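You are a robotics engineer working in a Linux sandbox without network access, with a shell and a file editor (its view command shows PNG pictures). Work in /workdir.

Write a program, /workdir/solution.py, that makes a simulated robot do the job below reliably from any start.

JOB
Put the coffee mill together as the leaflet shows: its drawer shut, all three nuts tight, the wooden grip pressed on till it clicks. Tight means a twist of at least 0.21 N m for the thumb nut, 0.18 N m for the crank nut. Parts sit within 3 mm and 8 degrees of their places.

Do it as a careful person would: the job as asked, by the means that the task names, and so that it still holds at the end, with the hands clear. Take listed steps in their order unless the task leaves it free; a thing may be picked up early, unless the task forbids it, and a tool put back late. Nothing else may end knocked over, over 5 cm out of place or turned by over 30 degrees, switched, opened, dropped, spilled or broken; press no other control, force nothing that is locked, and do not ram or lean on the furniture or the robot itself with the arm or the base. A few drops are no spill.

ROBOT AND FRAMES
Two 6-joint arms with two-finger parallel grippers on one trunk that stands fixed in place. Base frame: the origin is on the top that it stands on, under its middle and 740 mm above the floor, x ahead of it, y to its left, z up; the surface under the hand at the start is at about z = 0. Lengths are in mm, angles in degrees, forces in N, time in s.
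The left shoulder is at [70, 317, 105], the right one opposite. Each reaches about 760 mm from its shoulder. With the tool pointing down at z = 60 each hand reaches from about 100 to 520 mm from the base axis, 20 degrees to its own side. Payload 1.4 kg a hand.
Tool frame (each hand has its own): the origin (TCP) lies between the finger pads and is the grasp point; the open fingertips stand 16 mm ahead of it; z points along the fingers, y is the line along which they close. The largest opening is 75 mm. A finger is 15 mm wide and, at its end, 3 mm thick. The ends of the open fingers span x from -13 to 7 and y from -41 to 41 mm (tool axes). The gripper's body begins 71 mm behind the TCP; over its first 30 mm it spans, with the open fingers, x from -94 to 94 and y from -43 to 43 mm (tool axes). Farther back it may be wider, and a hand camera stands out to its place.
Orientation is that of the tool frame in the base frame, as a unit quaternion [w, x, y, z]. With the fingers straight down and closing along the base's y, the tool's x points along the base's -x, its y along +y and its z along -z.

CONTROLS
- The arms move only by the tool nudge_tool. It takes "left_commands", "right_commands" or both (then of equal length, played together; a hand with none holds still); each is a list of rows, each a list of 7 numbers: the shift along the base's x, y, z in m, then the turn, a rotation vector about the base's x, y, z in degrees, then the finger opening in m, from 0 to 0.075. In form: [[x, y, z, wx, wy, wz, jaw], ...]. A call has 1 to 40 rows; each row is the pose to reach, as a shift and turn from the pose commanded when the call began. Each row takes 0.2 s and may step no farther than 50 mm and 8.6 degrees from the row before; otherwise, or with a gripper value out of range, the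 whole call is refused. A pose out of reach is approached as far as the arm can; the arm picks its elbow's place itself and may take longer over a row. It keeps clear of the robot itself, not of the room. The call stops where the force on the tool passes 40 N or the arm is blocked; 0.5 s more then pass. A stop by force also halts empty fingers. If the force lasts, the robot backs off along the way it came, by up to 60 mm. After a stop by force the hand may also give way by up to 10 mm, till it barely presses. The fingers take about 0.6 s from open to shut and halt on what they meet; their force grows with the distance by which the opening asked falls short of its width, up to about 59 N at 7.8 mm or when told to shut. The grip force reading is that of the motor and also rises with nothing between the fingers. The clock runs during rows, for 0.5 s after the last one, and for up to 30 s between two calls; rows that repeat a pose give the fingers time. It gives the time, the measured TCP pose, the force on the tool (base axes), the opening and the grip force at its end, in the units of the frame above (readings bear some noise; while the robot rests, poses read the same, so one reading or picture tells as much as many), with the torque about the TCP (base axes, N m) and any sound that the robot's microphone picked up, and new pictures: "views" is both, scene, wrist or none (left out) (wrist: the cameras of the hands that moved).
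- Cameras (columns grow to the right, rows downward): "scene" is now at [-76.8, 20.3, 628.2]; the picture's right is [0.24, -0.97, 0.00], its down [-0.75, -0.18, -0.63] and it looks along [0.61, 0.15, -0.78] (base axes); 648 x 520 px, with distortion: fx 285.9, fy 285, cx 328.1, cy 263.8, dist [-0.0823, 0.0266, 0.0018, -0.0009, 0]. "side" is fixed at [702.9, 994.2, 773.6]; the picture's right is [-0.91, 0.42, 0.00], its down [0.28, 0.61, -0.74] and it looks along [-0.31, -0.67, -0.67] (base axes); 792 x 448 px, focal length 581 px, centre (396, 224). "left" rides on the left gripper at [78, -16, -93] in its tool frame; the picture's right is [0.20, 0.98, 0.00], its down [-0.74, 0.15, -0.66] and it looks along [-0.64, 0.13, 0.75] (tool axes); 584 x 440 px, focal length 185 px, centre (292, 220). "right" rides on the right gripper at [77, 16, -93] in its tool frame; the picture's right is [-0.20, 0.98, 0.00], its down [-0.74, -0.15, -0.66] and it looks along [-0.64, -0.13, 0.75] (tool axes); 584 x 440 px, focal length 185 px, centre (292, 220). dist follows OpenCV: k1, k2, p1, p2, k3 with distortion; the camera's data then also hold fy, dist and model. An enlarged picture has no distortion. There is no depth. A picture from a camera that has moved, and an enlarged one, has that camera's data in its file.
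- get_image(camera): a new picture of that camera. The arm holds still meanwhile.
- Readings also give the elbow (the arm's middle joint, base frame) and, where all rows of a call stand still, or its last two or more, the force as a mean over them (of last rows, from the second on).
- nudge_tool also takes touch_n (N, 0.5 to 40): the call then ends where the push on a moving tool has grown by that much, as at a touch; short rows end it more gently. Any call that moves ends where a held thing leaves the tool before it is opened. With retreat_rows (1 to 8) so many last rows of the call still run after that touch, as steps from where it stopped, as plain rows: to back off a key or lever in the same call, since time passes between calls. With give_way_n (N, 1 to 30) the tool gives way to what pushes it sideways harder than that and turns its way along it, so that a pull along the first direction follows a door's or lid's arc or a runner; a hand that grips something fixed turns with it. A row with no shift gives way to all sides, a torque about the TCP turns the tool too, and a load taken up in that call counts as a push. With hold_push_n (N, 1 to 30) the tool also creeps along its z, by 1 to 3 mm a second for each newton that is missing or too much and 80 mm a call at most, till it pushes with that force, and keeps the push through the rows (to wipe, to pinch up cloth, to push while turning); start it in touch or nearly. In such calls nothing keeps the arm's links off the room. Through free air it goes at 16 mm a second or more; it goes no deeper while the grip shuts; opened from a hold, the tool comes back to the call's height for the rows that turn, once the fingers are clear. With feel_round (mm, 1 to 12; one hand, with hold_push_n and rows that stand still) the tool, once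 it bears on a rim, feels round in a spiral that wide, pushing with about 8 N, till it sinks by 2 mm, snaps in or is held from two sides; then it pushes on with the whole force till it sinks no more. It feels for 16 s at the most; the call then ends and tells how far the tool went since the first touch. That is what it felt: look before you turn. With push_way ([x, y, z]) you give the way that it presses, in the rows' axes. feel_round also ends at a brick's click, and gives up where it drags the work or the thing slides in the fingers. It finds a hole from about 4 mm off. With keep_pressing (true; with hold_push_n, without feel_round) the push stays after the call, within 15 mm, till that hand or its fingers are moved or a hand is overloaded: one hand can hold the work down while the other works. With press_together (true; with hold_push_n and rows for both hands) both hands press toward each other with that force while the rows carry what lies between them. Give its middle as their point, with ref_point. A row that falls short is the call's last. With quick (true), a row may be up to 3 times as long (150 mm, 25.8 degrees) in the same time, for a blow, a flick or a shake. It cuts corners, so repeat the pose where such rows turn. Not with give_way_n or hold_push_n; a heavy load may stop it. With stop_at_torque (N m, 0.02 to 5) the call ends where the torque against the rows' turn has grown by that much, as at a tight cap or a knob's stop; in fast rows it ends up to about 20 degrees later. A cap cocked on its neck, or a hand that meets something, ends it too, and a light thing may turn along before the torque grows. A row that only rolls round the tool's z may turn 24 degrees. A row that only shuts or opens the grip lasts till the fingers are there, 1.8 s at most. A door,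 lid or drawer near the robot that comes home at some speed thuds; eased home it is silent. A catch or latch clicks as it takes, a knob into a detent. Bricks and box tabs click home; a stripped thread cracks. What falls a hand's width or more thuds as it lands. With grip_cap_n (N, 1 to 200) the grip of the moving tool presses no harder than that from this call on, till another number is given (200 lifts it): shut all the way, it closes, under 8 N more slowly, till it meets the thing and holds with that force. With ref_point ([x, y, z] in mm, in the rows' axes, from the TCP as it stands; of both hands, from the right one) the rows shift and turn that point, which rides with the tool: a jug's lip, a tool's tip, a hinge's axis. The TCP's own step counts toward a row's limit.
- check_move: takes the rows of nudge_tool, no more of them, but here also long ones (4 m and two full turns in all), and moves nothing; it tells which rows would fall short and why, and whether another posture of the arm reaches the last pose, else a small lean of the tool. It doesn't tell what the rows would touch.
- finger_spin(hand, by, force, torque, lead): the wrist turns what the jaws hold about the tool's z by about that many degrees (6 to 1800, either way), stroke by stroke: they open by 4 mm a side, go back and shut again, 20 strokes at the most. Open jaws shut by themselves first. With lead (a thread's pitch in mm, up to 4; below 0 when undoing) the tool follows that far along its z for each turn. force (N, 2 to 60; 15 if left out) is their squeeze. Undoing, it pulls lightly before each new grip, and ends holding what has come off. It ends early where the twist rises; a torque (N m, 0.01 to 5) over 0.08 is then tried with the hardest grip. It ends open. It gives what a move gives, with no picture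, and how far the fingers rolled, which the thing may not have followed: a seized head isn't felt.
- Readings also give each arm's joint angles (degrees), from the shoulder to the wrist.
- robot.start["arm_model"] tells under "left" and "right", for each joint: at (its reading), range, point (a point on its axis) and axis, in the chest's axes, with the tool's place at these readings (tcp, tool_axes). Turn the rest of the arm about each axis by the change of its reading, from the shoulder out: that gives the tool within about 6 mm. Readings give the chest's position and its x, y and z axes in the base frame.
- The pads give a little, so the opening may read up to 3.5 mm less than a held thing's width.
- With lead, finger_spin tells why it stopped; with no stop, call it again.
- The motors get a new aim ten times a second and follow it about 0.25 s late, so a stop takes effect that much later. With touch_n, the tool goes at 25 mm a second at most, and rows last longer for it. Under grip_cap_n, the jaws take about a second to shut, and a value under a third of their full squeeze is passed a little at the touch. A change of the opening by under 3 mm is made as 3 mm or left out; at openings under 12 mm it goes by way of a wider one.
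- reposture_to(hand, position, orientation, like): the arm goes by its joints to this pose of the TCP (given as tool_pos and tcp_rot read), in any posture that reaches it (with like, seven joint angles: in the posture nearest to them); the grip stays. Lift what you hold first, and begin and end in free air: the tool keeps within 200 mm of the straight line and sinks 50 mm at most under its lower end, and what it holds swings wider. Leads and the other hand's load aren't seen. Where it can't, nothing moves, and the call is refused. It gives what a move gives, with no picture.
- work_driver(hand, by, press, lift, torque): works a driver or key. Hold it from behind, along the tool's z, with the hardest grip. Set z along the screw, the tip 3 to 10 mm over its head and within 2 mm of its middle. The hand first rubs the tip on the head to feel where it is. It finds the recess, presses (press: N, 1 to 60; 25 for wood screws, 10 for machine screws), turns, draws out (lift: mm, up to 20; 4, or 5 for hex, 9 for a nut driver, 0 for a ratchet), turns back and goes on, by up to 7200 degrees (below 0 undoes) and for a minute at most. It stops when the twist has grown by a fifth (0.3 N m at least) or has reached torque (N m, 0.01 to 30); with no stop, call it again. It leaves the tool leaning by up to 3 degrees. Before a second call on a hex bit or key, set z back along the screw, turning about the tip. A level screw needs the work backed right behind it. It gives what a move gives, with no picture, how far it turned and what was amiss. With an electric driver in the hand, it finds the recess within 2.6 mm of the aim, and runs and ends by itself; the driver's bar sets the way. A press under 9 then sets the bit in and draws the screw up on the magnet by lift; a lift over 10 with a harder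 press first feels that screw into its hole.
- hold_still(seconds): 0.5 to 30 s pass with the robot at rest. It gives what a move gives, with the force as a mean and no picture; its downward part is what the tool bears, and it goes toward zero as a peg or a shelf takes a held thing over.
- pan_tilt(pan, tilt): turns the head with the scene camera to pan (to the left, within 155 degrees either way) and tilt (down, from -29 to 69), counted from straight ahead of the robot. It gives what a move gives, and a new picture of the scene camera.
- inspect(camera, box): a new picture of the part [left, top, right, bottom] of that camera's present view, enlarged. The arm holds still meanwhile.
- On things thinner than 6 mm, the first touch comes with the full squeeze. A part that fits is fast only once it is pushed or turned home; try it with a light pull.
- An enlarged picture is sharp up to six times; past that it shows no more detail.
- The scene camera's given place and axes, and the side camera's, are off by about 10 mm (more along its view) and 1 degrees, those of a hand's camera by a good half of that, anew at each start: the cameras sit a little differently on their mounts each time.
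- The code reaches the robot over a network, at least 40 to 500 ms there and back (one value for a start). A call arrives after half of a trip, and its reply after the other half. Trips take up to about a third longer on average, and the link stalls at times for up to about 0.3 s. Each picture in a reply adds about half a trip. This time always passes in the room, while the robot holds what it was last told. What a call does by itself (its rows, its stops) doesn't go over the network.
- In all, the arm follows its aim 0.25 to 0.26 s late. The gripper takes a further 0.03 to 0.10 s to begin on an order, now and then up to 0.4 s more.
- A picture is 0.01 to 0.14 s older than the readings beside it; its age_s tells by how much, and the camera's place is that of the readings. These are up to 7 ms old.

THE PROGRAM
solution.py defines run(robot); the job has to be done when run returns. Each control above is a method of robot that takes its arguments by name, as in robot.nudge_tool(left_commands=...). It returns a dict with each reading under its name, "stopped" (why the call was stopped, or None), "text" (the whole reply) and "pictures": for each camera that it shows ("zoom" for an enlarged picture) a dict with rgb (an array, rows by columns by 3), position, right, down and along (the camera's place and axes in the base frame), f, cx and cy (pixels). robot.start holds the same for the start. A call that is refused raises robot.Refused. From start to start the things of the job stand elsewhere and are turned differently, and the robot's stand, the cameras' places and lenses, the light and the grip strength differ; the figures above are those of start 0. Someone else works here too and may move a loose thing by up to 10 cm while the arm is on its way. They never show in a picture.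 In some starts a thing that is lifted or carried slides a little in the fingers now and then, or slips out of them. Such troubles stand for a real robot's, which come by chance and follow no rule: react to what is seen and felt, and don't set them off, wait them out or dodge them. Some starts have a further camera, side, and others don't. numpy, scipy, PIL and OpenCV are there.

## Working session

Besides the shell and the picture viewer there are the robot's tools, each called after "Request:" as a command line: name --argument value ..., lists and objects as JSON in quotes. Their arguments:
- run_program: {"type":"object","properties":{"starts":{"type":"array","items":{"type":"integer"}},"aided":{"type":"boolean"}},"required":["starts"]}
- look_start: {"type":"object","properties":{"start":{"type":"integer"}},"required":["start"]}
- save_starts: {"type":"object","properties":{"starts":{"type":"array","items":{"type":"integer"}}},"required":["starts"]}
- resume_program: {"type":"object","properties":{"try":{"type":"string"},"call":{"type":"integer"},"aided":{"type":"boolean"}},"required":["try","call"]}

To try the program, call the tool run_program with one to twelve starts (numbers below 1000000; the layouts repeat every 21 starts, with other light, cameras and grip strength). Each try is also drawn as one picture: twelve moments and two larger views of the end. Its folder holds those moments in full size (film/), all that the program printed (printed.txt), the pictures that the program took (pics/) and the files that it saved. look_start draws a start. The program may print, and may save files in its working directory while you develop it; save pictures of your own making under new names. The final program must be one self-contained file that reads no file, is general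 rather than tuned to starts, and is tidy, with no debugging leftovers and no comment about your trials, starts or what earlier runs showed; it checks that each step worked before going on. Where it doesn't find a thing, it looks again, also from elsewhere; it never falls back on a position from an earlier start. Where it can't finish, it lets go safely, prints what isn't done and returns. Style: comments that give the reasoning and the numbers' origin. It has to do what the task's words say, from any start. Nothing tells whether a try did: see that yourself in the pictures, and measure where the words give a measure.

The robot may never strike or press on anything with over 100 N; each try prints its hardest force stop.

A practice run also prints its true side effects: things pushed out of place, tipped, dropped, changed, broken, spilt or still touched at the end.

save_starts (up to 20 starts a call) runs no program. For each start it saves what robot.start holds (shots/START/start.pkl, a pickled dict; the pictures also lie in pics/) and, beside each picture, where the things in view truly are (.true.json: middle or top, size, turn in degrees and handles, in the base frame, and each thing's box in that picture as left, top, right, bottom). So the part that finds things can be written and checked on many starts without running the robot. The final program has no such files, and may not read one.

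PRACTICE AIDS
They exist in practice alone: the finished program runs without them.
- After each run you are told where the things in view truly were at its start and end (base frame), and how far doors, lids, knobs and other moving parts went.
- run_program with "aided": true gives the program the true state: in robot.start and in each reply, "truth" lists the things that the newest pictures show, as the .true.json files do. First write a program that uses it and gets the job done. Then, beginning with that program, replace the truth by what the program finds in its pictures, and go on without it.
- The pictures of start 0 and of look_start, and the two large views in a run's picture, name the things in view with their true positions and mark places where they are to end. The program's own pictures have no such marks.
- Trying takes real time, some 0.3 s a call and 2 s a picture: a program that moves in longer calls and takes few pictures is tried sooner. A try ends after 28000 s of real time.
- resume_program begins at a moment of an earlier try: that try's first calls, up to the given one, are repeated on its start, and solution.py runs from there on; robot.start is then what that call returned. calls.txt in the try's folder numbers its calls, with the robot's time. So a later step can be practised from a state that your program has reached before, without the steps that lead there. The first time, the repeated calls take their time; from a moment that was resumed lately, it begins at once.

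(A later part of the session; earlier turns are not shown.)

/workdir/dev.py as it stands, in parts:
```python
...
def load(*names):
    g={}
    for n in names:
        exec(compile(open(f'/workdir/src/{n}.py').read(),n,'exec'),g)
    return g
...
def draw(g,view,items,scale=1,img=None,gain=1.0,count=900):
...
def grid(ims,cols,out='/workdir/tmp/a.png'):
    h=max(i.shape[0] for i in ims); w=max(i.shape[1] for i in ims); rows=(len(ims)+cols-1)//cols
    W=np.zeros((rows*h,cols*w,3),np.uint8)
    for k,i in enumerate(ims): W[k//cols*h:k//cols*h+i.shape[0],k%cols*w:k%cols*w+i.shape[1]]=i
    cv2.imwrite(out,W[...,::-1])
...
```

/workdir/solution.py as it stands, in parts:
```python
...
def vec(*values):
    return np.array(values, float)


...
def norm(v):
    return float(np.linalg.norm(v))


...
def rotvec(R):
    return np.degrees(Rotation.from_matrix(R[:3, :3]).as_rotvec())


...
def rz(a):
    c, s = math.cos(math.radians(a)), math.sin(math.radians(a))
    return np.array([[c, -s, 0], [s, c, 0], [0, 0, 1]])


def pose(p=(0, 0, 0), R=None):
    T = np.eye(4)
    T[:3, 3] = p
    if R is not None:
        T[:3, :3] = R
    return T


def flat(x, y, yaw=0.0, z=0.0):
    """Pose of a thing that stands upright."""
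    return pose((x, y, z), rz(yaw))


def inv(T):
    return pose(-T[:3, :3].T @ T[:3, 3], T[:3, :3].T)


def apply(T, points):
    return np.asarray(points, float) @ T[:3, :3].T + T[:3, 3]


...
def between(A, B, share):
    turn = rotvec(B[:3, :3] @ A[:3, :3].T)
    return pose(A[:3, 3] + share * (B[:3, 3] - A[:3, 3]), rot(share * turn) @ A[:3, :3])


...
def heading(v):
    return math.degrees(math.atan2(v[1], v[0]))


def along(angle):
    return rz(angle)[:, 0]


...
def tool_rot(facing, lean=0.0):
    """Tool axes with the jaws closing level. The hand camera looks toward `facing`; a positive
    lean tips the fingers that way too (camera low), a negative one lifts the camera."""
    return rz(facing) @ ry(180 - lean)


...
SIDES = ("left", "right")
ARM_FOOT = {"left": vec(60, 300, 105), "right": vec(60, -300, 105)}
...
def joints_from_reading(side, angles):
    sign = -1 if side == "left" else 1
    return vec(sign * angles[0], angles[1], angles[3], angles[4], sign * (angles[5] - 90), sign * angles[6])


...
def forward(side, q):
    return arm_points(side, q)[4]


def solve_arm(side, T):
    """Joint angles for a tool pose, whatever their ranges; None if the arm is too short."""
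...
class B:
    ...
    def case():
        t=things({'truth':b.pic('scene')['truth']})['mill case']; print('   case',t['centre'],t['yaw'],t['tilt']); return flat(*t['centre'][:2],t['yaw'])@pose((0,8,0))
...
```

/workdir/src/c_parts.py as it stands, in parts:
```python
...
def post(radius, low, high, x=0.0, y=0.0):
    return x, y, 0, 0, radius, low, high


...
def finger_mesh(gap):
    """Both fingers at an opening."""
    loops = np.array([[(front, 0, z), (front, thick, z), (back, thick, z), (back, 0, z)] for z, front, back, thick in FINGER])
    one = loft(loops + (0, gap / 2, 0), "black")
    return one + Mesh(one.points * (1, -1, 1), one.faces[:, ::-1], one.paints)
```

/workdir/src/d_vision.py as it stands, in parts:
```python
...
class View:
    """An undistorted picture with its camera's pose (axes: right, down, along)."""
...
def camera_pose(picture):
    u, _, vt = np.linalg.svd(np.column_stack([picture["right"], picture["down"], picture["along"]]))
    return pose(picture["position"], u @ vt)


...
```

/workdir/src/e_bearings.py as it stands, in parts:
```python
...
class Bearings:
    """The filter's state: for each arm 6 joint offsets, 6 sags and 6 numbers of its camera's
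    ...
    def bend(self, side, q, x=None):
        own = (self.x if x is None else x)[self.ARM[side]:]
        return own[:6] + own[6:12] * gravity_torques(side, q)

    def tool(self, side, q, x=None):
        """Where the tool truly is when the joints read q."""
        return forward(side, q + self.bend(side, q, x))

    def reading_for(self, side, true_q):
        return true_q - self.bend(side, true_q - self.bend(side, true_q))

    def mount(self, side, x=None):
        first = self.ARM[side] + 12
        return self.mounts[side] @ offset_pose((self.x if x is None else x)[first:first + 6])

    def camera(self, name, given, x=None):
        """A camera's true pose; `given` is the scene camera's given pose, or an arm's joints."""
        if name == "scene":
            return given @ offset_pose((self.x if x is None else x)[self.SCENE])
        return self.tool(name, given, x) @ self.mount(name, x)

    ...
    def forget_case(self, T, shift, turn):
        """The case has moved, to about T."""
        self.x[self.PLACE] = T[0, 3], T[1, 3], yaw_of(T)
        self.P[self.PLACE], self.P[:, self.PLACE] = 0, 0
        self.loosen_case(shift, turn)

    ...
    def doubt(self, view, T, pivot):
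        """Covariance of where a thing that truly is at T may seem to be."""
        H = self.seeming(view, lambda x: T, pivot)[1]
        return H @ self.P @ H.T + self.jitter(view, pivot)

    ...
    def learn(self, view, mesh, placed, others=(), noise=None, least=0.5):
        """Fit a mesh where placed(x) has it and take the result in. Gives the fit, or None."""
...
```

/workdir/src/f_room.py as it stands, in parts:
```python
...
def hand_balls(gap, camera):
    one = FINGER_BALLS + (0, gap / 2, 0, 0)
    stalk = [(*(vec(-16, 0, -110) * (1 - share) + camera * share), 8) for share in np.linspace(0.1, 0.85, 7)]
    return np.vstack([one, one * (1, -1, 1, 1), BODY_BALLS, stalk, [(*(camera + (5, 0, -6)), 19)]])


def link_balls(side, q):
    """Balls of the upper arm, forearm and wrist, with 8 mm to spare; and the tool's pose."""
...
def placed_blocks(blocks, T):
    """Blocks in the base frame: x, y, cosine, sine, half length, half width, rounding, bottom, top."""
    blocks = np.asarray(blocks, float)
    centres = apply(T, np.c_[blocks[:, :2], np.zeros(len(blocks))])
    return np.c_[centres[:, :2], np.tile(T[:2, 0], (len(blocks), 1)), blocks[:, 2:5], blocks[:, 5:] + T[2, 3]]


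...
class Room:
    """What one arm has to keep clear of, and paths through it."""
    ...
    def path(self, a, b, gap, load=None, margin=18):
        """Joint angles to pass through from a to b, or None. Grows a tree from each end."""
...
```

```bash
cd /workdir && cat > src/g_rig.py <<'E'


# --------------------------------------------------------------------------------------
# The robot. Callers give and get true poses; the calibration turns them into readings.
# --------------------------------------------------------------------------------------

class Trouble(Exception):
    """A step didn't work as planned."""


class Arm:
    def __init__(self, side, rig):
        self.side, self.rig = side, rig
        self.q = self.aim = self.gap = self.force = None      # read joints, commanded pose
        self.jaw = 75.0                                        # commanded opening
        self.held, self.hold = None, None                      # the thing, and its pose in the tool frame

    def take(self, reply):
        w, *xyz = reply[self.side + "_tcp_rot"]
        R = Rotation.from_quat([*xyz, w]).as_matrix()
        by_joints = forward(self.side, joints_from_reading(self.side, reply[self.side + "_joint angles"]))
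        # Both readings of the orientation are rounded, so their mean is better than either.
        self.read = pose(reply[self.side + "_tool_pos"], between(pose(R=R), by_joints, 0.5)[:3, :3])
        q = solve_arm(self.side, self.read)
        self.q = joints_from_reading(self.side, reply[self.side + "_joint angles"]) if q is None else q
        self.gap, self.force = reply[self.side + "_finger_gap"], np.array(reply[self.side + "_force"])
        if self.aim is None:
            self.aim = self.read

    @property
    def T(self):
        return self.rig.bearings.tool(self.side, self.q)

    @property
    def true_q(self):
        return self.q + self.rig.bearings.bend(self.side, self.q)

    @property
    def aimed(self):
        """The true pose that the present command stands for."""
        q = solve_arm(self.side, self.aim)
        return self.rig.bearings.tool(self.side, self.q if q is None else q)

    def command_for(self, T):
        q = solve_arm(self.side, T)
        if q is None:
            raise Trouble("a pose is out of reach")
        return forward(self.side, self.rig.bearings.reading_for(self.side, q))

    def play(self, aims, jaws=None, **options):
        """Send commanded poses as rows, with an opening for each."""
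        jaws = np.broadcast_to(self.jaw if jaws is None else jaws, len(aims))
        for first in range(0, len(aims), 40):
            part = list(zip(aims[first:first + 40], jaws[first:first + 40]))
            rows = [[float(v) for v in (*(A[:3, 3] - self.aim[:3, 3]) / 1000, *rotvec(A @ inv(self.aim)), np.clip(jaw, 0, 75) / 1000)]
                    for A, jaw in part]
            reply = self.rig.take(self.rig.robot.nudge_tool(**{self.side + "_commands": rows}, **options))
            self.aim, self.jaw = part[-1][0], float(part[-1][1])
            if reply["stopped"]:
                self.aim = self.read
                raise Trouble(reply["stopped"])
        return reply

    def glide(self, aims, pace=1.0, jaw=None, rest=0):
        """Run through commanded poses, easing in and out. At pace 1 a row is 40 mm or 7.5 degrees."""
        aims = [self.aim] + list(aims)
        marks = np.cumsum([0] + [max(d / 40, a / 7.5, 1e-6) for d, a in map(apart, aims, aims[1:])]) / pace
        rows = []
        for start, end in itertools.pairwise(np.linspace(0, marks[-1], math.ceil(marks[-1] / 33) + 1)):
            count = math.ceil(end - start + min(2.0, 1.5 * (end - start)))
            speeds = np.minimum(1, np.minimum(np.arange(count) + 1, count - np.arange(count)) / 3)
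            for mark in start + (end - start) * np.cumsum(speeds) / speeds.sum():
                k = min(max(np.searchsorted(marks, mark), 1), len(aims) - 1)
                rows.append(between(aims[k - 1], aims[k], (mark - marks[k - 1]) / (marks[k] - marks[k - 1])))
        return self.play(rows + rows[-1:] * rest, jaw)

    def line(self, *poses, speed=100, jaw=None, rest=0):
        """Straight lines through true poses, at up to `speed` mm/s."""
        return self.glide([self.command_for(T) for T in poses], speed / 200, jaw, rest)

    def follow(self, path, pace=1.0, jaw=None, rest=0):
        """Along a path of true joint angles."""
        dense = [a + (b - a) * share for a, b in itertools.pairwise(path)
                 for share in np.linspace(0, 1, math.ceil(np.abs(b - a).max() / 4) + 2)[1:]]
        return self.glide([forward(self.side, self.rig.bearings.reading_for(self.side, q)) for q in dense], pace, jaw, rest)

    def grip(self, jaw, **options):
        return self.play([self.aim] * 2, jaw, **options)


class Rig:
    def __init__(self, robot):
        self.robot = robot
        self.arms = {side: Arm(side, self) for side in SIDES}
        self.take(robot.start)
        self.lenses = dict(robot.start["pictures"])
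        self.bearings = Bearings({side: inv(self.arms[side].read) @ camera_pose(self.lenses[side]) for side in SIDES})

    def take(self, reply):
        for arm in self.arms.values():
            if arm.side + "_tool_pos" in reply:
                arm.take(reply)
        return reply

    def turn_head(self, pan, tilt):
        reply = self.take(self.robot.pan_tilt(pan=float(pan), tilt=float(np.clip(tilt, -29, 69))))
        self.lenses["scene"] = reply["pictures"]["scene"]

    def given(self, name):
        return camera_pose(self.lenses["scene"]) if name == "scene" else self.arms[name].q.copy()

    def box_around(self, name, points):
        """The box of that camera's picture that holds these points, of the picture's own shape."""
        lens = self.lenses[name]
        size = vec(*lens["rgb"].shape[1::-1])
        if points is None:
            return [0, 0, *size]
        local = apply(inv(self.bearings.camera(name, self.given(name))), points)
        rays = np.clip(local[:, :2] / np.maximum(local[:, 2:], 10), -1.7, 1.7)
        k1, k2 = lens.get("dist", (0, 0))[:2]
        squares = (rays ** 2).sum(1, keepdims=True)
        at = rays * (1 + k1 * squares + k2 * squares ** 2) * lens["f"] + (lens["cx"], lens["cy"])
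        low, high = np.clip(at.min(0), 0, size), np.clip(at.max(0), 0, size)
        half = size / 2 * np.clip(((high - low) / size).max(), 1 / 6, 1)      # sharp up to six times
        middle = np.clip((low + high) / 2, half, size - half)
        return [*(middle - half), *(middle + half)]

    def look(self, name, points=None, around=0.0):
        """A picture, enlarged to show these points with `around` mm to spare."""
        if points is not None:
            points = np.atleast_2d(points)
            points = (points[::len(points) // 200 + 1, None] + around * np.vstack([np.eye(3), -np.eye(3)])).reshape(-1, 3)
        box = [float(v) for v in self.box_around(name, points)]
        picture = self.robot.inspect(camera=name, box=box)["pictures"]["zoom"]
        given = camera_pose(picture) if name == "scene" else self.given(name)
        view = View(picture, self.bearings.camera(name, given))
        view.name, view.given = name, given
        if name != "scene":
            view.hiders = [finger_mesh(self.arms[name].gap).at(inv(self.bearings.mount(name)))]
        return view

    def renew(self, view):
        """Bring a view's camera pose up to date with the calibration."""
        view.camera = self.bearings.camera(view.name, view.given)
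        return view
E
cat > src/x_dev.py <<'E'


# ---- development only ----
import pickle, os
np.set_printoptions(precision=2,suppress=True,linewidth=200)
_LOG=open('log.txt','a')
def log(*a):
    print(*a,file=_LOG,flush=True)
def truth_things(t):
    t=t['things'] if isinstance(t,dict) else t
    out={}
    for x in t: out[x['name']+('2' if x['name'] in out else '')]=x
    return out
TRUTH={}
class Spy:
    def __init__(s,robot):
        s._r=robot; s.start=robot.start; s.Refused=robot.Refused; s.n=0; s.calls=0; s.clock=0; s.truth=robot.start.get('truth'); s.last=robot.start
        if s.truth: TRUTH.update(truth_things(s.truth))
    def __getattr__(s,name):
        f=getattr(s._r,name)
        def call(**k):
            r=f(**k); s.calls+=1; s.clock=r.get('clock',s.clock)
            if 'left_tool_pos' in r: s.last=r
            if r.get('truth'): s.truth=r['truth']; TRUTH.update(truth_things(s.truth))
            extra=[l for l in r['text'].split('\n') if not l.startswith(('left_','right_','chest','clock','head pan','truth'))] if name not in('inspect','get_image') else []
            if r.get('stopped') or any(w in r['text'] for w in ('sound','heard','click','thud','crack')): log('   #%d %.0fs %s'%(s.calls,s.clock,name),r.get('stopped'),extra)
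            return r
        return call
_look=Rig.look
def _look2(self,name,points=None,around=0.0):
    v=_look(self,name,points,around); s=self.robot; v.n=s.n
    d=dict(f=v.f,cx=v.centre[0]+.5,cy=v.centre[1]+.5,camera=v.camera,name=name,given=v.given,x=self.bearings.x.copy(),mounts=self.bearings.mounts,truth=s.truth,call=s.calls,
           q={k:a.q for k,a in self.arms.items()},gap={k:a.gap for k,a in self.arms.items()},T={k:a.T for k,a in self.arms.items()},
           png=cv2.imencode('.png',v.rgb[...,::-1])[1])
    pickle.dump(d,open('v%03d.pkl'%s.n,'wb')); s.n+=1
    return v
Rig.look=_look2
E
cat >> dev.py <<'E'
CORE=('a_geom','b_mesh','c_parts','d_vision','e_bearings','f_room','g_rig')
def loadview(g,f):
    d=pickle.load(open(f,'rb')); d['rgb']=cv2.imdecode(d['png'],1)[...,::-1]
    v=g['View'](d,d['camera']); v.name=d['name']; v.given=d['given']; v.d=d
    if v.name!='scene':
        b=g['Bearings'](d['mounts']); b.x=d['x']; v.hiders=[g['finger_mesh'](d['gap'][v.name]).at(g['inv'](b.mount(v.name)))]
    return v
E
cat > tmp/e5.py <<'E'
def eye_pose(side,bear,room,target,az,el,dist,gap=75):
    """tool pose whose camera looks at target from that direction, target above the fingers"""
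    best=None
    for lean in (-10,0,10,20,30,40):
        for df in (0,-25,25):
            R=tool_rot(az+df,lean); eye=target-dist*(rz(az)@vec(math.cos(math.radians(el)),0,-math.sin(math.radians(el))))
            T=pose(eye-R@bear.mount(side)[:3,3],R); l=apply(inv(T),target)-bear.mount(side)[:3,3]
            # angle from the tool axis toward the fingers
            a=math.degrees(math.atan2(-l[0],l[2])); s=math.degrees(math.atan2(l[1],l[2]))
            if not -2<a<24 or abs(s)>35 or room.at(T,gap)<25: continue
            c=abs(a-10)+abs(df)*0.2
            if best is None or c<best[0]: best=(c,T)
    return best and best[1]
def run(robot):
    robot=Spy(robot); rig=Rig(robot); B=rig.bearings; t=TRUTH['mill case']
    Tc=flat(*t['centre'][:2],t['yaw'])@pose((0,8,0)); B.forget_case(Tc,0.4,0.4)
    sp=TRUTH['steel spindle']
    blocks=[placed_blocks(CASE.blocks,Tc),placed_blocks([post(45,0,152)],flat(*sp['centre'][:2])),placed_blocks([post(900,0,60)],np.eye(4))]
    def room(side):
        o=rig.arms[SIDES[side=='left']]; links,T=link_balls(o.side,o.true_q); h=hand_balls(75,B.mount(o.side)[:3,3])[::4]
        return Room(side,B.mount(side)[:3,3],blocks,np.vstack([links,np.c_[apply(T,h[:,:3]),h[:,3]+5]]))
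    def go(side,T,**k):
        a=rig.arms[side]; p=room(side).path(a.true_q,solve_arm(side,T),75)
        if p is None: log('no path'); return False
        a.follow(p,rest=2,**k); return True
    def park(side): return pose(ARM_FOOT[side]*(1,1,0)+vec(0,0,270)+190*along(50 if side=='left' else 10),tool_rot(50 if side=='left' else 10,45))
    for side in SIDES: go(side,park(side))
    def case_look(name):
        v=rig.look(name,apply(B.case(),CASE.mesh.points),4+3*math.sqrt(np.trace(B.doubt(type('v',(),dict(name=name,given=rig.given(name),camera=B.camera(name,rig.given(name))))(),B.case(),B.case()[:3,3])[:3,:3])/3))
        f=B.learn(v,CASE.mesh,B.case); log(v.n,name,f and (round(f.cover,2),f.count,round(f.strain,1),f.step))
    case_look('scene')
    for side in SIDES:
        a=rig.arms[side]; target=apply(Tc,(0,0,60)); h=heading(target-ARM_FOOT[side]); r=norm((target-ARM_FOOT[side])[:2]); n=0
        for az,el,dist in [(h,45,max(300,r-150)),(h+40,50,max(280,r-150)),(h+70,65,270),(h,70,260),(h-70,65,270),(h-40,45,max(300,r-150)),(h,30,max(300,r-200)),(h+20,35,r-50),(h-20,35,r-50),(h-35,35,r),(h+15,25,r-150)]:
            T=eye_pose(side,B,room(side),target,az,el,dist)
            if T is None or not go(side,T): continue
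            case_look(side); n+=1
            if n>=7: break
        log(side,n,B.x[B.ARM[side]:][:18],np.sqrt(np.diag(B.P))[B.ARM[side]:][:18])
        h=0 if side=='right' else 20
        T=pose(ARM_FOOT[side]*(1,1,0)+vec(0,0,120)+260*along(-25 if side=='left' else 25),tool_rot(-25 if side=='left' else 25,0))
        for az in (30,45,15,60,75,0):
            az=az*(1 if side=='right' else -1); T=pose(ARM_FOOT[side]*(1,1,0)+vec(0,0,120)+260*along(az),tool_rot(az,-10))
            if room(side).at(T,75)>20: break
        go(side,T)
        for gap in (75,50,25,0):
            a.grip(gap); a.grip(gap); v=rig.look(side,apply(a.T,[(x,y*(gap/2+8),z) for x,z in((0,15),(0,-35),(-35,-30)) for y in(-1,1)]),10); log('self',v.n,side,a.gap)
        a.grip(75)
        if side=='left':
            rng=np.random.default_rng(1); q=solve_arm(side,a.aim); D=[]
            for k in range(40):
                q=q+rng.normal(0,1,6)*[.12,.12,.15,.3,.3,.3]*(rng.random(6)<0.7)*(3 if k%8==0 else 1); a.play([forward(side,q)]*(1+k%2)); D.append((q.copy(),a.q.copy(),a.force))
                if k%4==0: rig.take(robot.hold_still(seconds=0.5)); D.append((q.copy(),a.q.copy(),a.force))
            pickle.dump(D,open('dead.pkl','wb'))
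        go(side,park(side))
    print('done',robot.clock)
E
cat > mk <<'E'
#!/bin/bash
cd /workdir; cat src/[a-w]_*.py src/x_dev.py "$@" > solution.py; python3 -m py_compile solution.py
E
chmod +x mk; ./mk tmp/e5.py
```

```text
(no output)
```

Request:
run_program --starts '[9,13,31,24]' --aided true

```text
start 9: the program ran to its end; ended at 165 s after 101 calls; force stops 0; side effects: none; picture: runs/008_start9/film.png
truly, at the start (base frame, mm): mill case middle [344.0, 211.0, 55.0], turned -92.0 degrees; grounds drawer middle [435.0, 556.0, 22.0], turned 119.0 degrees; outer burr middle [286.0, 517.0, 11.0], turned 43.0 degrees; steel spindle middle [323.0, 60.0, 81.0], turned -59.0 degrees; thrust washer middle [384.0, -198.0, 4.0], turned -103.0 degrees; cone burr middle [180.0, 214.0, 11.0], turned 69.0 degrees; spindle sleeve middle [521.0, -182.0, 14.0], turned 24.0 degrees; red hopper middle [374.0, 386.0, 29.0], turned -91.0 degrees; hopper cover middle [477.0, 213.0, 8.0], turned 173.0 degrees; notched grind ring middle [247.0, -57.0, 6.0], turned 13.0 degrees; lock ring middle [149.0, -15.0, 4.0], turned -77.0 degrees; crank arm middle [199.0, 408.0, 14.0], turned 151.0 degrees; thumb nut middle [406.0, -118.0, 8.0], turned -20.0 degrees; thumb nut middle [209.0, 37.0, 8.0], turned 120.0 degrees; crank nut middle [184.0, 114.0, 10.0], turned 58.0 degrees; wooden crank grip middle [492.0, 83.0, 13.0], turned 141.0 degrees
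truly, at the end (base frame, mm): mill case middle [344.0, 211.0, 55.0], turned -92.0 degrees; grounds drawer middle [435.0, 556.0, 22.0], turned 119.0 degrees; outer burr middle [286.0, 517.0, 11.0], turned 43.0 degrees; steel spindle middle [323.0, 60.0, 81.0], turned -59.0 degrees; thrust washer middle [384.0, -198.0, 4.0], turned -103.0 degrees; cone burr middle [180.0, 214.0, 11.0], turned 69.0 degrees; spindle sleeve middle [521.0, -182.0, 14.0], turned 24.0 degrees; red hopper middle [374.0, 386.0, 29.0], turned -91.0 degrees; hopper cover middle [477.0, 213.0, 8.0], turned 173.0 degrees; notched grind ring middle [247.0, -57.0, 6.0], turned 13.0 degrees; lock ring middle [149.0, -15.0, 4.0], turned -77.0 degrees; crank arm middle [199.0, 408.0, 14.0], turned 151.0 degrees; thumb nut middle [406.0, -118.0, 8.0], turned -20.0 degrees; thumb nut middle [209.0, 37.0, 8.0], turned 120.0 degrees; crank nut middle [184.0, 114.0, 10.0], turned 58.0 degrees; wooden crank grip middle [492.0, 83.0, 13.0], turned 141.0 degrees
done 164.3

start 13: the program ran to its end; ended at 124 s after 99 calls; force stops 0; side effects: none; picture: runs/008_start13/film.png
truly, at the start (base frame, mm): mill case middle [348.0, 288.0, 55.0], turned -135.0 degrees; grounds drawer middle [540.0, 315.0, 22.0], turned -132.0 degrees; outer burr middle [339.0, 437.0, 11.0], turned -32.0 degrees; steel spindle middle [253.0, 190.0, 81.0], turned -139.0 degrees; thrust washer middle [408.0, 84.0, 4.0], turned -47.0 degrees; cone burr middle [442.0, 199.0, 11.0], turned 55.0 degrees; spindle sleeve middle [296.0, 40.0, 14.0], turned -130.0 degrees; red hopper middle [562.0, 491.0, 29.0], turned 4.0 degrees; hopper cover middle [232.0, 568.0, 8.0], turned 107.0 degrees; notched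 grind ring middle [340.0, -47.0, 6.0], turned 134.0 degrees; lock ring middle [131.0, 128.0, 4.0], turned 63.0 degrees; crank arm middle [217.0, 332.0, 14.0], turned -108.0 degrees; thumb nut middle [139.0, -9.0, 8.0], turned -131.0 degrees; thumb nut middle [419.0, 154.0, 8.0], turned 62.0 degrees; crank nut middle [306.0, 131.0, 10.0], turned -130.0 degrees; wooden crank grip middle [145.0, 230.0, 13.0], turned -35.0 degrees
truly, at the end (base frame, mm): mill case middle [348.0, 288.0, 55.0], turned -135.0 degrees; grounds drawer middle [540.0, 315.0, 22.0], turned -132.0 degrees; outer burr middle [339.0, 437.0, 11.0], turned -32.0 degrees; steel spindle middle [253.0, 190.0, 81.0], turned -139.0 degrees; thrust washer middle [408.0, 84.0, 4.0], turned -47.0 degrees; cone burr middle [442.0, 199.0, 11.0], turned 55.0 degrees; spindle sleeve middle [296.0, 40.0, 14.0], turned -130.0 degrees; red hopper middle [562.0, 491.0, 29.0], turned 4.0 degrees; hopper cover middle [232.0, 568.0, 8.0], turned 107.0 degrees; notched grind ring middle [340.0, -47.0, 6.0], turned 134.0 degrees; lock ring middle [131.0, 128.0, 4.0], turned 63.0 degrees; crank arm middle [217.0, 332.0, 14.0], turned -108.0 degrees; thumb nut middle [139.0, -9.0, 8.0], turned -131.0 degrees; thumb nut middle [419.0, 154.0, 8.0], turned 62.0 degrees; crank nut middle [306.0, 131.0, 10.0], turned -130.0 degrees; wooden crank grip middle [145.0, 230.0, 13.0], turned -35.0 degrees
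done 123.6

start 31: the program ran to its end; ended at 138 s after 101 calls; force stops 0; side effects: none; picture: runs/008_start31/film.png
truly, at the start (base frame, mm): mill case middle [331.0, 238.0, 55.0], turned -151.0 degrees; grounds drawer middle [452.0, 366.0, 22.0], turned -120.0 degrees; outer burr middle [374.0, 457.0, 11.0], turned -118.0 degrees; steel spindle middle [327.0, 37.0, 81.0], turned -131.0 degrees; thrust washer middle [34.0, 183.0, 4.0], turned 69.0 degrees; cone burr middle [249.0, 115.0, 11.0], turned 30.0 degrees; spindle sleeve middle [194.0, 55.0, 14.0], turned 26.0 degrees; red hopper middle [567.0, 468.0, 29.0], turned -128.0 degrees; hopper cover middle [630.0, 394.0, 8.0], turned -103.0 degrees; notched grind ring middle [289.0, -111.0, 6.0], turned -103.0 degrees; lock ring middle [238.0, -34.0, 4.0], turned -98.0 degrees; crank arm middle [458.0, 521.0, 14.0], turned 48.0 degrees; thumb nut middle [214.0, 158.0, 8.0], turned -53.0 degrees; thumb nut middle [100.0, -46.0, 8.0], turned 7.0 degrees; crank nut middle [132.0, 24.0, 10.0], turned 110.0 degrees; wooden crank grip middle [216.0, 318.0, 13.0], turned -49.0 degrees
truly, at the end (base frame, mm): mill case middle [331.0, 238.0, 55.0], turned -151.0 degrees; grounds drawer middle [452.0, 366.0, 22.0], turned -120.0 degrees; outer burr middle [374.0, 457.0, 11.0], turned -118.0 degrees; steel spindle middle [327.0, 37.0, 81.0], turned -131.0 degrees; thrust washer middle [34.0, 183.0, 4.0], turned 69.0 degrees; cone burr middle [249.0, 115.0, 11.0], turned 30.0 degrees; spindle sleeve middle [194.0, 55.0, 14.0], turned 26.0 degrees; red hopper middle [567.0, 468.0, 29.0], turned -128.0 degrees; hopper cover middle [630.0, 394.0, 8.0], turned -103.0 degrees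; notched grind ring middle [289.0, -111.0, 6.0], turned -103.0 degrees; lock ring middle [238.0, -34.0, 4.0], turned -98.0 degrees; crank arm middle [458.0, 521.0, 14.0], turned 48.0 degrees; thumb nut middle [214.0, 158.0, 8.0], turned -53.0 degrees; thumb nut middle [100.0, -46.0, 8.0], turned 7.0 degrees; crank nut middle [132.0, 24.0, 10.0], turned 110.0 degrees; wooden crank grip middle [216.0, 318.0, 13.0], turned -49.0 degrees
done 137.7

start 24: the program ran to its end; ended at 118 s after 101 calls; force stops 0; side effects: none; picture: runs/008_start24/film.png
truly, at the start (base frame, mm): mill case middle [332.0, 210.0, 55.0], turned -91.0 degrees; grounds drawer middle [231.0, 570.0, 22.0], turned 83.0 degrees; outer burr middle [235.0, 450.0, 11.0], turned -56.0 degrees; steel spindle middle [309.0, 71.0, 81.0], turned -96.0 degrees; thrust washer middle [96.0, 166.0, 4.0], turned 98.0 degrees; cone burr middle [264.0, -6.0, 11.0], turned 172.0 degrees; spindle sleeve middle [217.0, 190.0, 14.0], turned 50.0 degrees; red hopper middle [405.0, 519.0, 29.0], turned -110.0 degrees; hopper cover middle [272.0, 364.0, 8.0], turned 111.0 degrees; notched grind ring middle [608.0, -3.0, 6.0], turned 22.0 degrees; lock ring middle [489.0, 229.0, 4.0], turned 2.0 degrees; crank arm middle [168.0, 246.0, 14.0], turned -84.0 degrees; thumb nut middle [172.0, -71.0, 8.0], turned 6.0 degrees; thumb nut middle [462.0, 355.0, 8.0], turned -34.0 degrees; crank nut middle [191.0, 63.0, 10.0], turned 98.0 degrees; wooden crank grip middle [293.0, -89.0, 13.0], turned 66.0 degrees
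truly, at the end (base frame, mm): mill case middle [332.0, 210.0, 55.0], turned -91.0 degrees; grounds drawer middle [231.0, 570.0, 22.0], turned 83.0 degrees; outer burr middle [235.0, 450.0, 11.0], turned -56.0 degrees; steel spindle middle [309.0, 71.0, 81.0], turned -96.0 degrees; thrust washer middle [96.0, 166.0, 4.0], turned 98.0 degrees; cone burr middle [264.0, -6.0, 11.0], turned 172.0 degrees; spindle sleeve middle [217.0, 190.0, 14.0], turned 50.0 degrees; red hopper middle [405.0, 519.0, 29.0], turned -110.0 degrees; hopper cover middle [272.0, 364.0, 8.0], turned 111.0 degrees; notched grind ring middle [608.0, -3.0, 6.0], turned 22.0 degrees; lock ring middle [489.0, 229.0, 4.0], turned 2.0 degrees; crank arm middle [168.0, 246.0, 14.0], turned -84.0 degrees; thumb nut middle [172.0, -71.0, 8.0], turned 6.0 degrees; thumb nut middle [462.0, 355.0, 8.0], turned -34.0 degrees; crank nut middle [191.0, 63.0, 10.0], turned 98.0 degrees; wooden crank grip middle [293.0, -89.0, 13.0], turned 66.0 degrees
done 118.4
```

```bash
cd /workdir && cat runs/008_start9/log.txt runs/008_start24/log.txt | cut -c1-260; cat > tmp/t.py <<'E'
from dev import *
for s in (9,24):
    D=pickle.load(open(f'runs/008_start{s}/dead.pkl','rb'))
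    E=np.array([d[0]-d[1] for d in D]); print(s,'lag min',E.min(0),'max',E.max(0))
D=pickle.load(open(f'runs/008_start9/dead.pkl','rb'))
for a,b in list(zip(D,D[1:]))[:22]: print(b[0]-a[0],b[1]-a[1],b[0]-b[1],b[2])
E
./py tmp/t.py
```

```text
0 scene (0.78, 439, 0.0, array([-0.  , -0.03, -0.06, -0.01, -0.  , -0.03]))
1 left (0.75, 428, 0.5, array([ 0.82,  3.84, -0.36,  0.34, -0.42,  0.1 ]))
2 left (0.78, 377, 0.9, array([ 1.28, -0.81,  1.07, -0.09, -0.51, -0.09]))
3 left (0.85, 218, 2.0, array([ 0.65,  0.73, -0.77, -0.03,  0.15,  0.2 ]))
4 left (0.67, 455, 1.2, array([ 0.62, -0.61, -0.08,  0.  ,  0.07, -0.01]))
5 left (0.68, 432, 0.6, array([-0.21, -0.09,  0.01, -0.04,  0.02,  0.03]))
6 left (0.64, 467, 1.3, array([-0.06,  0.4 , -0.13, -0.08,  0.11,  0.11]))
7 left (0.66, 481, 1.4, array([ 0.18,  0.36, -0.32, -0.07,  0.12,  0.08]))
left 7 [ 0.37  0.02 -0.07  0.23  0.89  0.4   0.   -0.    0.01  0.44  0.31 -0.   -2.66  1.08  0.89  0.04  0.16  0.18] [0.13 0.17 0.5  0.21 0.08 0.42 0.   0.02 0.08 0.09 0.22 0.2  0.98 0.93 0.44 0.09 0.27 0.3 ]
self 8 left 75.0
self 9 left 50.0
self 10 left 25.1
self 11 left 0.0
12 right (0.64, 474, 0.1, array([ 0.12,  0.44, -0.13,  0.04, -0.02,  0.05]))
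13 right (0.65, 422, 3.6, array([-2.32, -1.61, -3.94, -0.4 ,  0.02,  0.18]))
right 2 [ 0.76  0.31 -0.17  1.66  1.69  0.68  0.    0.07 -0.02  0.46  0.34 -0.    4.48  2.47 -0.75 -0.33 -0.46 -0.46] [0.52 0.54 0.78 0.64 0.47 0.53 0.   0.07 0.09 0.1  0.25 0.2  2.99 2.69 2.28 0.32 0.36 0.37]
self 14 right 75.0
self 15 right 50.0
self 16 right 25.1
self 17 right 0.0
0 scene (0.78, 438, 0.1, array([-0.32,  0.24,  0.02,  0.01,  0.04, -0.02]))
1 left (0.82, 405, 0.1, array([-0.26,  0.83, -0.67,  0.06,  0.03,  0.05]))
2 left (0.83, 387, 2.5, array([ 0.72,  1.34,  1.89,  0.02, -1.12, -0.31]))
3 left (0.87, 218, 2.6, array([ 1.3 ,  1.16, -0.08, -0.41, -0.09,  0.14]))
4 left (0.71, 450, 3.3, array([-2.23, -1.25, -0.91,  0.18,  0.03, -0.12]))
5 left (0.75, 432, 2.0, array([ 0.01,  0.09,  1.09, -0.  , -0.03,  0.07]))
6 left (0.75, 457, 1.7, array([-0.6 , -0.81, -0.11, -0.04,  0.04, -0.06]))
7 left (0.73, 485, 1.0, array([-0.05, -0.32, -0.28, -0.02,  0.02, -0.01]))
left 7 [ 1.59  0.28 -0.13  1.    2.19 -4.31  0.   -0.04  0.03  0.41  0.42 -0.   -3.11  0.08 -6.45  0.16  0.46  0.37] [0.13 0.15 0.49 0.21 0.08 0.41 0.   0.02 0.07 0.09 0.22 0.2  0.98 0.91 0.42 0.09 0.27 0.3 ]
self 8 left 75.1
self 9 left 49.9
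self 10 left 24.9
self 11 left 0.0
12 right (0.71, 480, 0.1, array([-0.02,  0.26, -0.24,  0.01, -0.  , -0.  ]))
13 right (0.66, 426, 4.4, array([-2.29, -2.78, -3.91, -0.42, -0.03,  0.09]))
right 2 [-0.26 -0.6  -0.03  2.36 -0.38  0.24  0.    0.03 -0.02  0.46  0.33  0.   -6.31  1.31 -2.69 -0.3  -0.43 -0.26] [0.59 0.58 0.78 0.67 0.52 0.57 0.   0.07 0.09 0.1  0.25 0.2  3.23 2.74 2.71 0.34 0.37 0.37]
self 14 right 75.1
self 15 right 49.9
self 16 right 24.9
self 17 right 0.0
9 lag min [-0.19 -0.22 -0.49 -0.27 -0.32 -0.31] max [0.27 0.28 0.26 0.27 0.36 0.2 ]
24 lag min [-0.29 -0.37 -0.24 -0.39 -0.43 -0.59] max [0.13 0.19 0.53 0.35 0.19 0.16]
[0. 0. 0. 0. 0. 0.] [ 0.06  0.01  0.03 -0.03  0.12  0.11] [-0.18  0.1  -0.11 -0.01  0.   -0.22] [ 0.4 -2.6  1.6]
[-0.09 -0.02  0.    0.18  0.01  0.  ] [-0.09 -0.03  0.04 -0.01  0.01 -0.09] [-0.19  0.11 -0.14  0.18  0.01 -0.13] [-0.1  1.9  1. ]
[-0.33 -0.23  0.   -0.13  0.    0.07] [-0.39 -0.02 -0.26  0.18 -0.02  0.01] [-0.12 -0.1   0.11 -0.13  0.03 -0.08] [-0.5  2.3 -0.9]
[-0.06  0.    0.03  0.03  0.   -0.2 ] [-0.18 -0.08  0.23 -0.1   0.01 -0.13] [ 0.01 -0.03 -0.09  0.    0.02 -0.15] [ 0.6 -1.9  1. ]
[ 0.07  0.    0.    0.    0.22 -0.15] [-0.12  0.01 -0.01  0.    0.01 -0.07] [ 0.2  -0.03 -0.08  0.    0.23 -0.23] [0.7 0.  0.4]
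[0. 0. 0. 0. 0. 0.] [ 0.   -0.   -0.02  0.02  0.    0.  ] [ 0.2  -0.03 -0.06 -0.02  0.23 -0.23] [ 0.4 -0.2  0.5]
[ 0.01  0.    0.   -0.33  0.06  0.  ] [ 0.19 -0.18  0.14 -0.36  0.25 -0.16] [ 0.02  0.14 -0.2   0.01  0.04 -0.07] [ 0.2  1.3 -1. ]
[ 0.    0.09  0.04  0.   -0.1   0.  ] [ 0.03  0.18 -0.01 -0.07 -0.02  0.03] [-0.01  0.06 -0.15  0.08 -0.05 -0.1 ] [ 0.4 -2.4  1.2]
[ 0.11  0.08 -0.1  -0.    0.13  0.14] [ 0.02  0.02 -0.4   0.2  -0.02  0.02] [ 0.07  0.12  0.16 -0.12  0.11  0.03] [-0.1  2.3 -2. ]
[-0.05  0.   -0.64  0.3  -0.59  0.  ] [-0.01  0.03 -0.27  0.07 -0.48  0.  ] [ 0.03  0.09 -0.22  0.11  0.    0.02] [-0.9  1.6 -1.5]
[0. 0. 0. 0. 0. 0.] [-0.02 -0.1   0.09 -0.12  0.01 -0.01] [ 0.05  0.2  -0.31  0.23 -0.01  0.04] [-0.8  0.7 -0.2]
[ 0.21 -0.01 -0.1   0.04 -0.06  0.26] [ 0.33  0.03 -0.24  0.07  0.02  0.17] [-0.07  0.15 -0.17  0.2  -0.09  0.13] [-1.2  2.5 -1.4]
[ 0.18 -0.18 -0.37  0.19  0.76  0.  ] [ 0.16 -0.   -0.45  0.39  0.31  0.12] [-0.04 -0.03 -0.09 -0.01  0.36  0.01] [-2.1  3.  -3.6]
[-0.05  0.03 -0.03 -0.25 -0.1  -0.29] [-0.11 -0.16  0.2  -0.36 -0.02 -0.03] [ 0.02  0.16 -0.31  0.1   0.28 -0.25] [ 0.6 -2.6  1. ]
[ 0.06 -0.05  0.    0.13  0.   -0.35] [ 0.1   0.04 -0.01  0.02  0.01 -0.29] [-0.02  0.08 -0.3   0.21  0.27 -0.31] [0.  0.5 0.9]
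[0. 0. 0. 0. 0. 0.] [ 0.   -0.02  0.03 -0.01 -0.    0.  ] [-0.02  0.1  -0.33  0.21  0.28 -0.31] [-0.6 -0.8  0.4]
[-0.05  0.2  -0.18  0.05  0.   -0.  ] [-0.09  0.01 -0.02  0.    0.01 -0.09] [ 0.02  0.28 -0.49  0.25  0.27 -0.22] [0.4 0.2 0.7]
[ 0.24  0.03 -0.09  0.   -0.02  0.  ] [ 0.14  0.33 -0.43  0.15  0.01 -0.22] [ 0.12 -0.03 -0.14  0.1   0.24 -0.  ] [-1.2  3.4 -1.8]
[ 0.    0.16  0.    0.05 -0.28  0.  ] [-0.    0.02 -0.03  0.01  0.   -0.  ] [ 0.12  0.11 -0.11  0.14 -0.04  0.  ] [-1.  3. -1.]
[-0.17  0.44  0.   -2.44  0.    0.  ] [-0.15  0.44  0.09 -2.4  -0.23 -0.06] [ 0.11  0.11 -0.21  0.1   0.19  0.06] [-1.2  3.7 -1.8]
[0. 0. 0. 0. 0. 0.] [ 0.07  0.   -0.15  0.02  0.04  0.07] [ 0.04  0.11 -0.05  0.09  0.15 -0.01] [-0.2 -0.3  0.6]
[-0.13  0.   -0.1  -0.01 -0.38  0.56] [ 0.03  0.16 -0.15 -0.04  0.    0.44] [-0.12 -0.06  0.    0.12 -0.23  0.11] [-0.8 -0.2  0.9]
```

```bash
cd /workdir && cat > tmp/t.py <<'E'
from dev import *
g=load('a_geom'); globals().update(g)
for s in (9,24,13,31):
    D=pickle.load(open(f'runs/008_start{s}/dead.pkl','rb'))
    R=rz(D[0][0][0])
    C=np.array([forward('left',d[0])[:3,3]@R for d in D]); M=np.array([forward('left',d[1])[:3,3]@R for d in D])
    print(s,'err mean',(M-C).mean(0),'sd',(M-C).std(0))
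    if s==9:
        for k in range(1,34): print(C[k]-C[k-1],M[k]-M[k-1],M[k]-C[k])
E
./py tmp/t.py
```

```text
9 err mean [-0.21  0.15 -0.19] sd [0.38 0.62 0.41]
[0. 0. 0.] [ 0.   0.  -0.2] [-0.52  1.03  0.12]
[-0.72 -0.44  0.34] [-0.13 -0.48 -0.  ] [ 0.08  0.99 -0.22]
[ 0.47 -1.45  0.79] [ 0.37 -1.75  1.1 ] [-0.02  0.69  0.1 ]
[-0.24 -0.44 -0.03] [-0.57 -0.99 -0.5 ] [-0.35  0.14 -0.37]
[-0.01 -0.42 -0.01] [ 0.04 -0.63  0.  ] [-0.3  -0.06 -0.36]
[0. 0. 0.] [-0.  -0.   0.1] [-0.3  -0.06 -0.26]
[ 1.34 -0.15 -0.47] [ 0.82 -0.01 -0.2 ] [-0.81  0.08  0.01]
[-0.14  0.3  -0.5 ] [ 0.37  0.21 -0.8 ] [-0.31 -0.01 -0.3 ]
[ 0.42  0.21 -0.06] [0.88 0.18 1.4 ] [ 0.15 -0.03  1.17]
[1.5  1.46 2.37] [0.86 1.33 0.8 ] [-0.49 -0.17 -0.4 ]
[0. 0. 0.] [ 0.07 -0.12 -0.  ] [-0.42 -0.29 -0.4 ]
[0.25 1.34 0.44] [0.72 1.57 0.7 ] [ 0.05 -0.06 -0.14]
[ 0.73 -1.36  2.13] [ 0.29 -0.08  1.9 ] [-0.39  1.23 -0.37]
[ 1.15 -0.17 -0.4 ] [ 0.6  -0.47 -0.4 ] [-0.93  0.93 -0.37]
[-0.53  0.02  0.39] [-0.05  0.22 -0.1 ] [-0.45  1.12 -0.86]
[0. 0. 0.] [-0.1   0.03  0.  ] [-0.54  1.15 -0.86]
[ 0.59 -0.22 -0.24] [ 0.07 -0.53  0.  ] [-1.07  0.84 -0.61]
[0.37 1.18 0.16] [1.27 0.5  0.1 ] [-0.17  0.15 -0.68]
[-0.15  0.81 -0.62] [ 0.1  -0.03  0.  ] [ 0.08 -0.68 -0.06]
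[10.03 -0.76 -5.08] [ 9.48 -0.1  -5.3 ] [-0.47 -0.02 -0.28]
[0. 0. 0.] [0.58 0.26 0.5 ] [0.12 0.24 0.22]
[0.46 0.91 0.34] [ 0.85  0.5  -0.3 ] [ 0.51 -0.17 -0.42]
[0.53 0.22 0.14] [ 0.4   0.72 -0.  ] [ 0.37  0.33 -0.56]
[ 0.92 -0.97 -0.27] [ 0.26 -1.    0.  ] [-0.3   0.3  -0.29]
[ 0.13 -0.55  0.5 ] [ 0.07 -0.53 -0.2 ] [-0.36  0.31 -0.99]
[0. 0. 0.] [-0.1   0.03  0.  ] [-0.46  0.34 -0.99]
[ 0.77 -0.31 -0.38] [ 0.87 -0.23  0.4 ] [-0.35  0.42 -0.21]
[ 1.66 -1.07 -0.48] [ 1.93 -0.92  0.1 ] [-0.08  0.57  0.38]
[-0.01  1.47 -0.01] [ 0.08  1.11 -0.4 ] [ 0.01  0.22 -0.02]
[ 6.47  0.77 -0.33] [ 6.21 -0.38 -0.8 ] [-0.25 -0.94 -0.49]
[0. 0. 0.] [0.15 0.17 0.  ] [-0.1  -0.77 -0.49]
[ 0.97  0.44 -1.04] [ 0.95  0.06 -0.4 ] [-0.12 -1.14  0.15]
[-0.14  1.2  -0.91] [-0.72  0.81 -0.8 ] [-0.7  -1.53  0.26]
24 err mean [ 0.15  0.11 -0.03] sd [0.63 0.45 0.47]
13 err mean [-0.46  0.46  0.05] sd [0.35 0.5  0.48]
31 err mean [-0.16 -0.04  0.57] sd [0.56 0.57 0.59]
```

```bash
cd /workdir && cat > tmp/t.py <<'E'
from dev import *
g=load(*CORE); globals().update(g)
ims=[]
for s,k in ((9,8),(9,10),(9,11),(24,8),(24,10),(24,11)):
    v=loadview(g,f'runs/008_start{s}/v{k:03d}.pkl'); v.hiders=[]
    ims.append(draw(g,v,[(finger_mesh(v.d['gap'][v.name]),v.d['T'][v.name])],1,gain=2.0))
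grid(ims,3)
E
./py tmp/t.py
```

```text
(no output)
```

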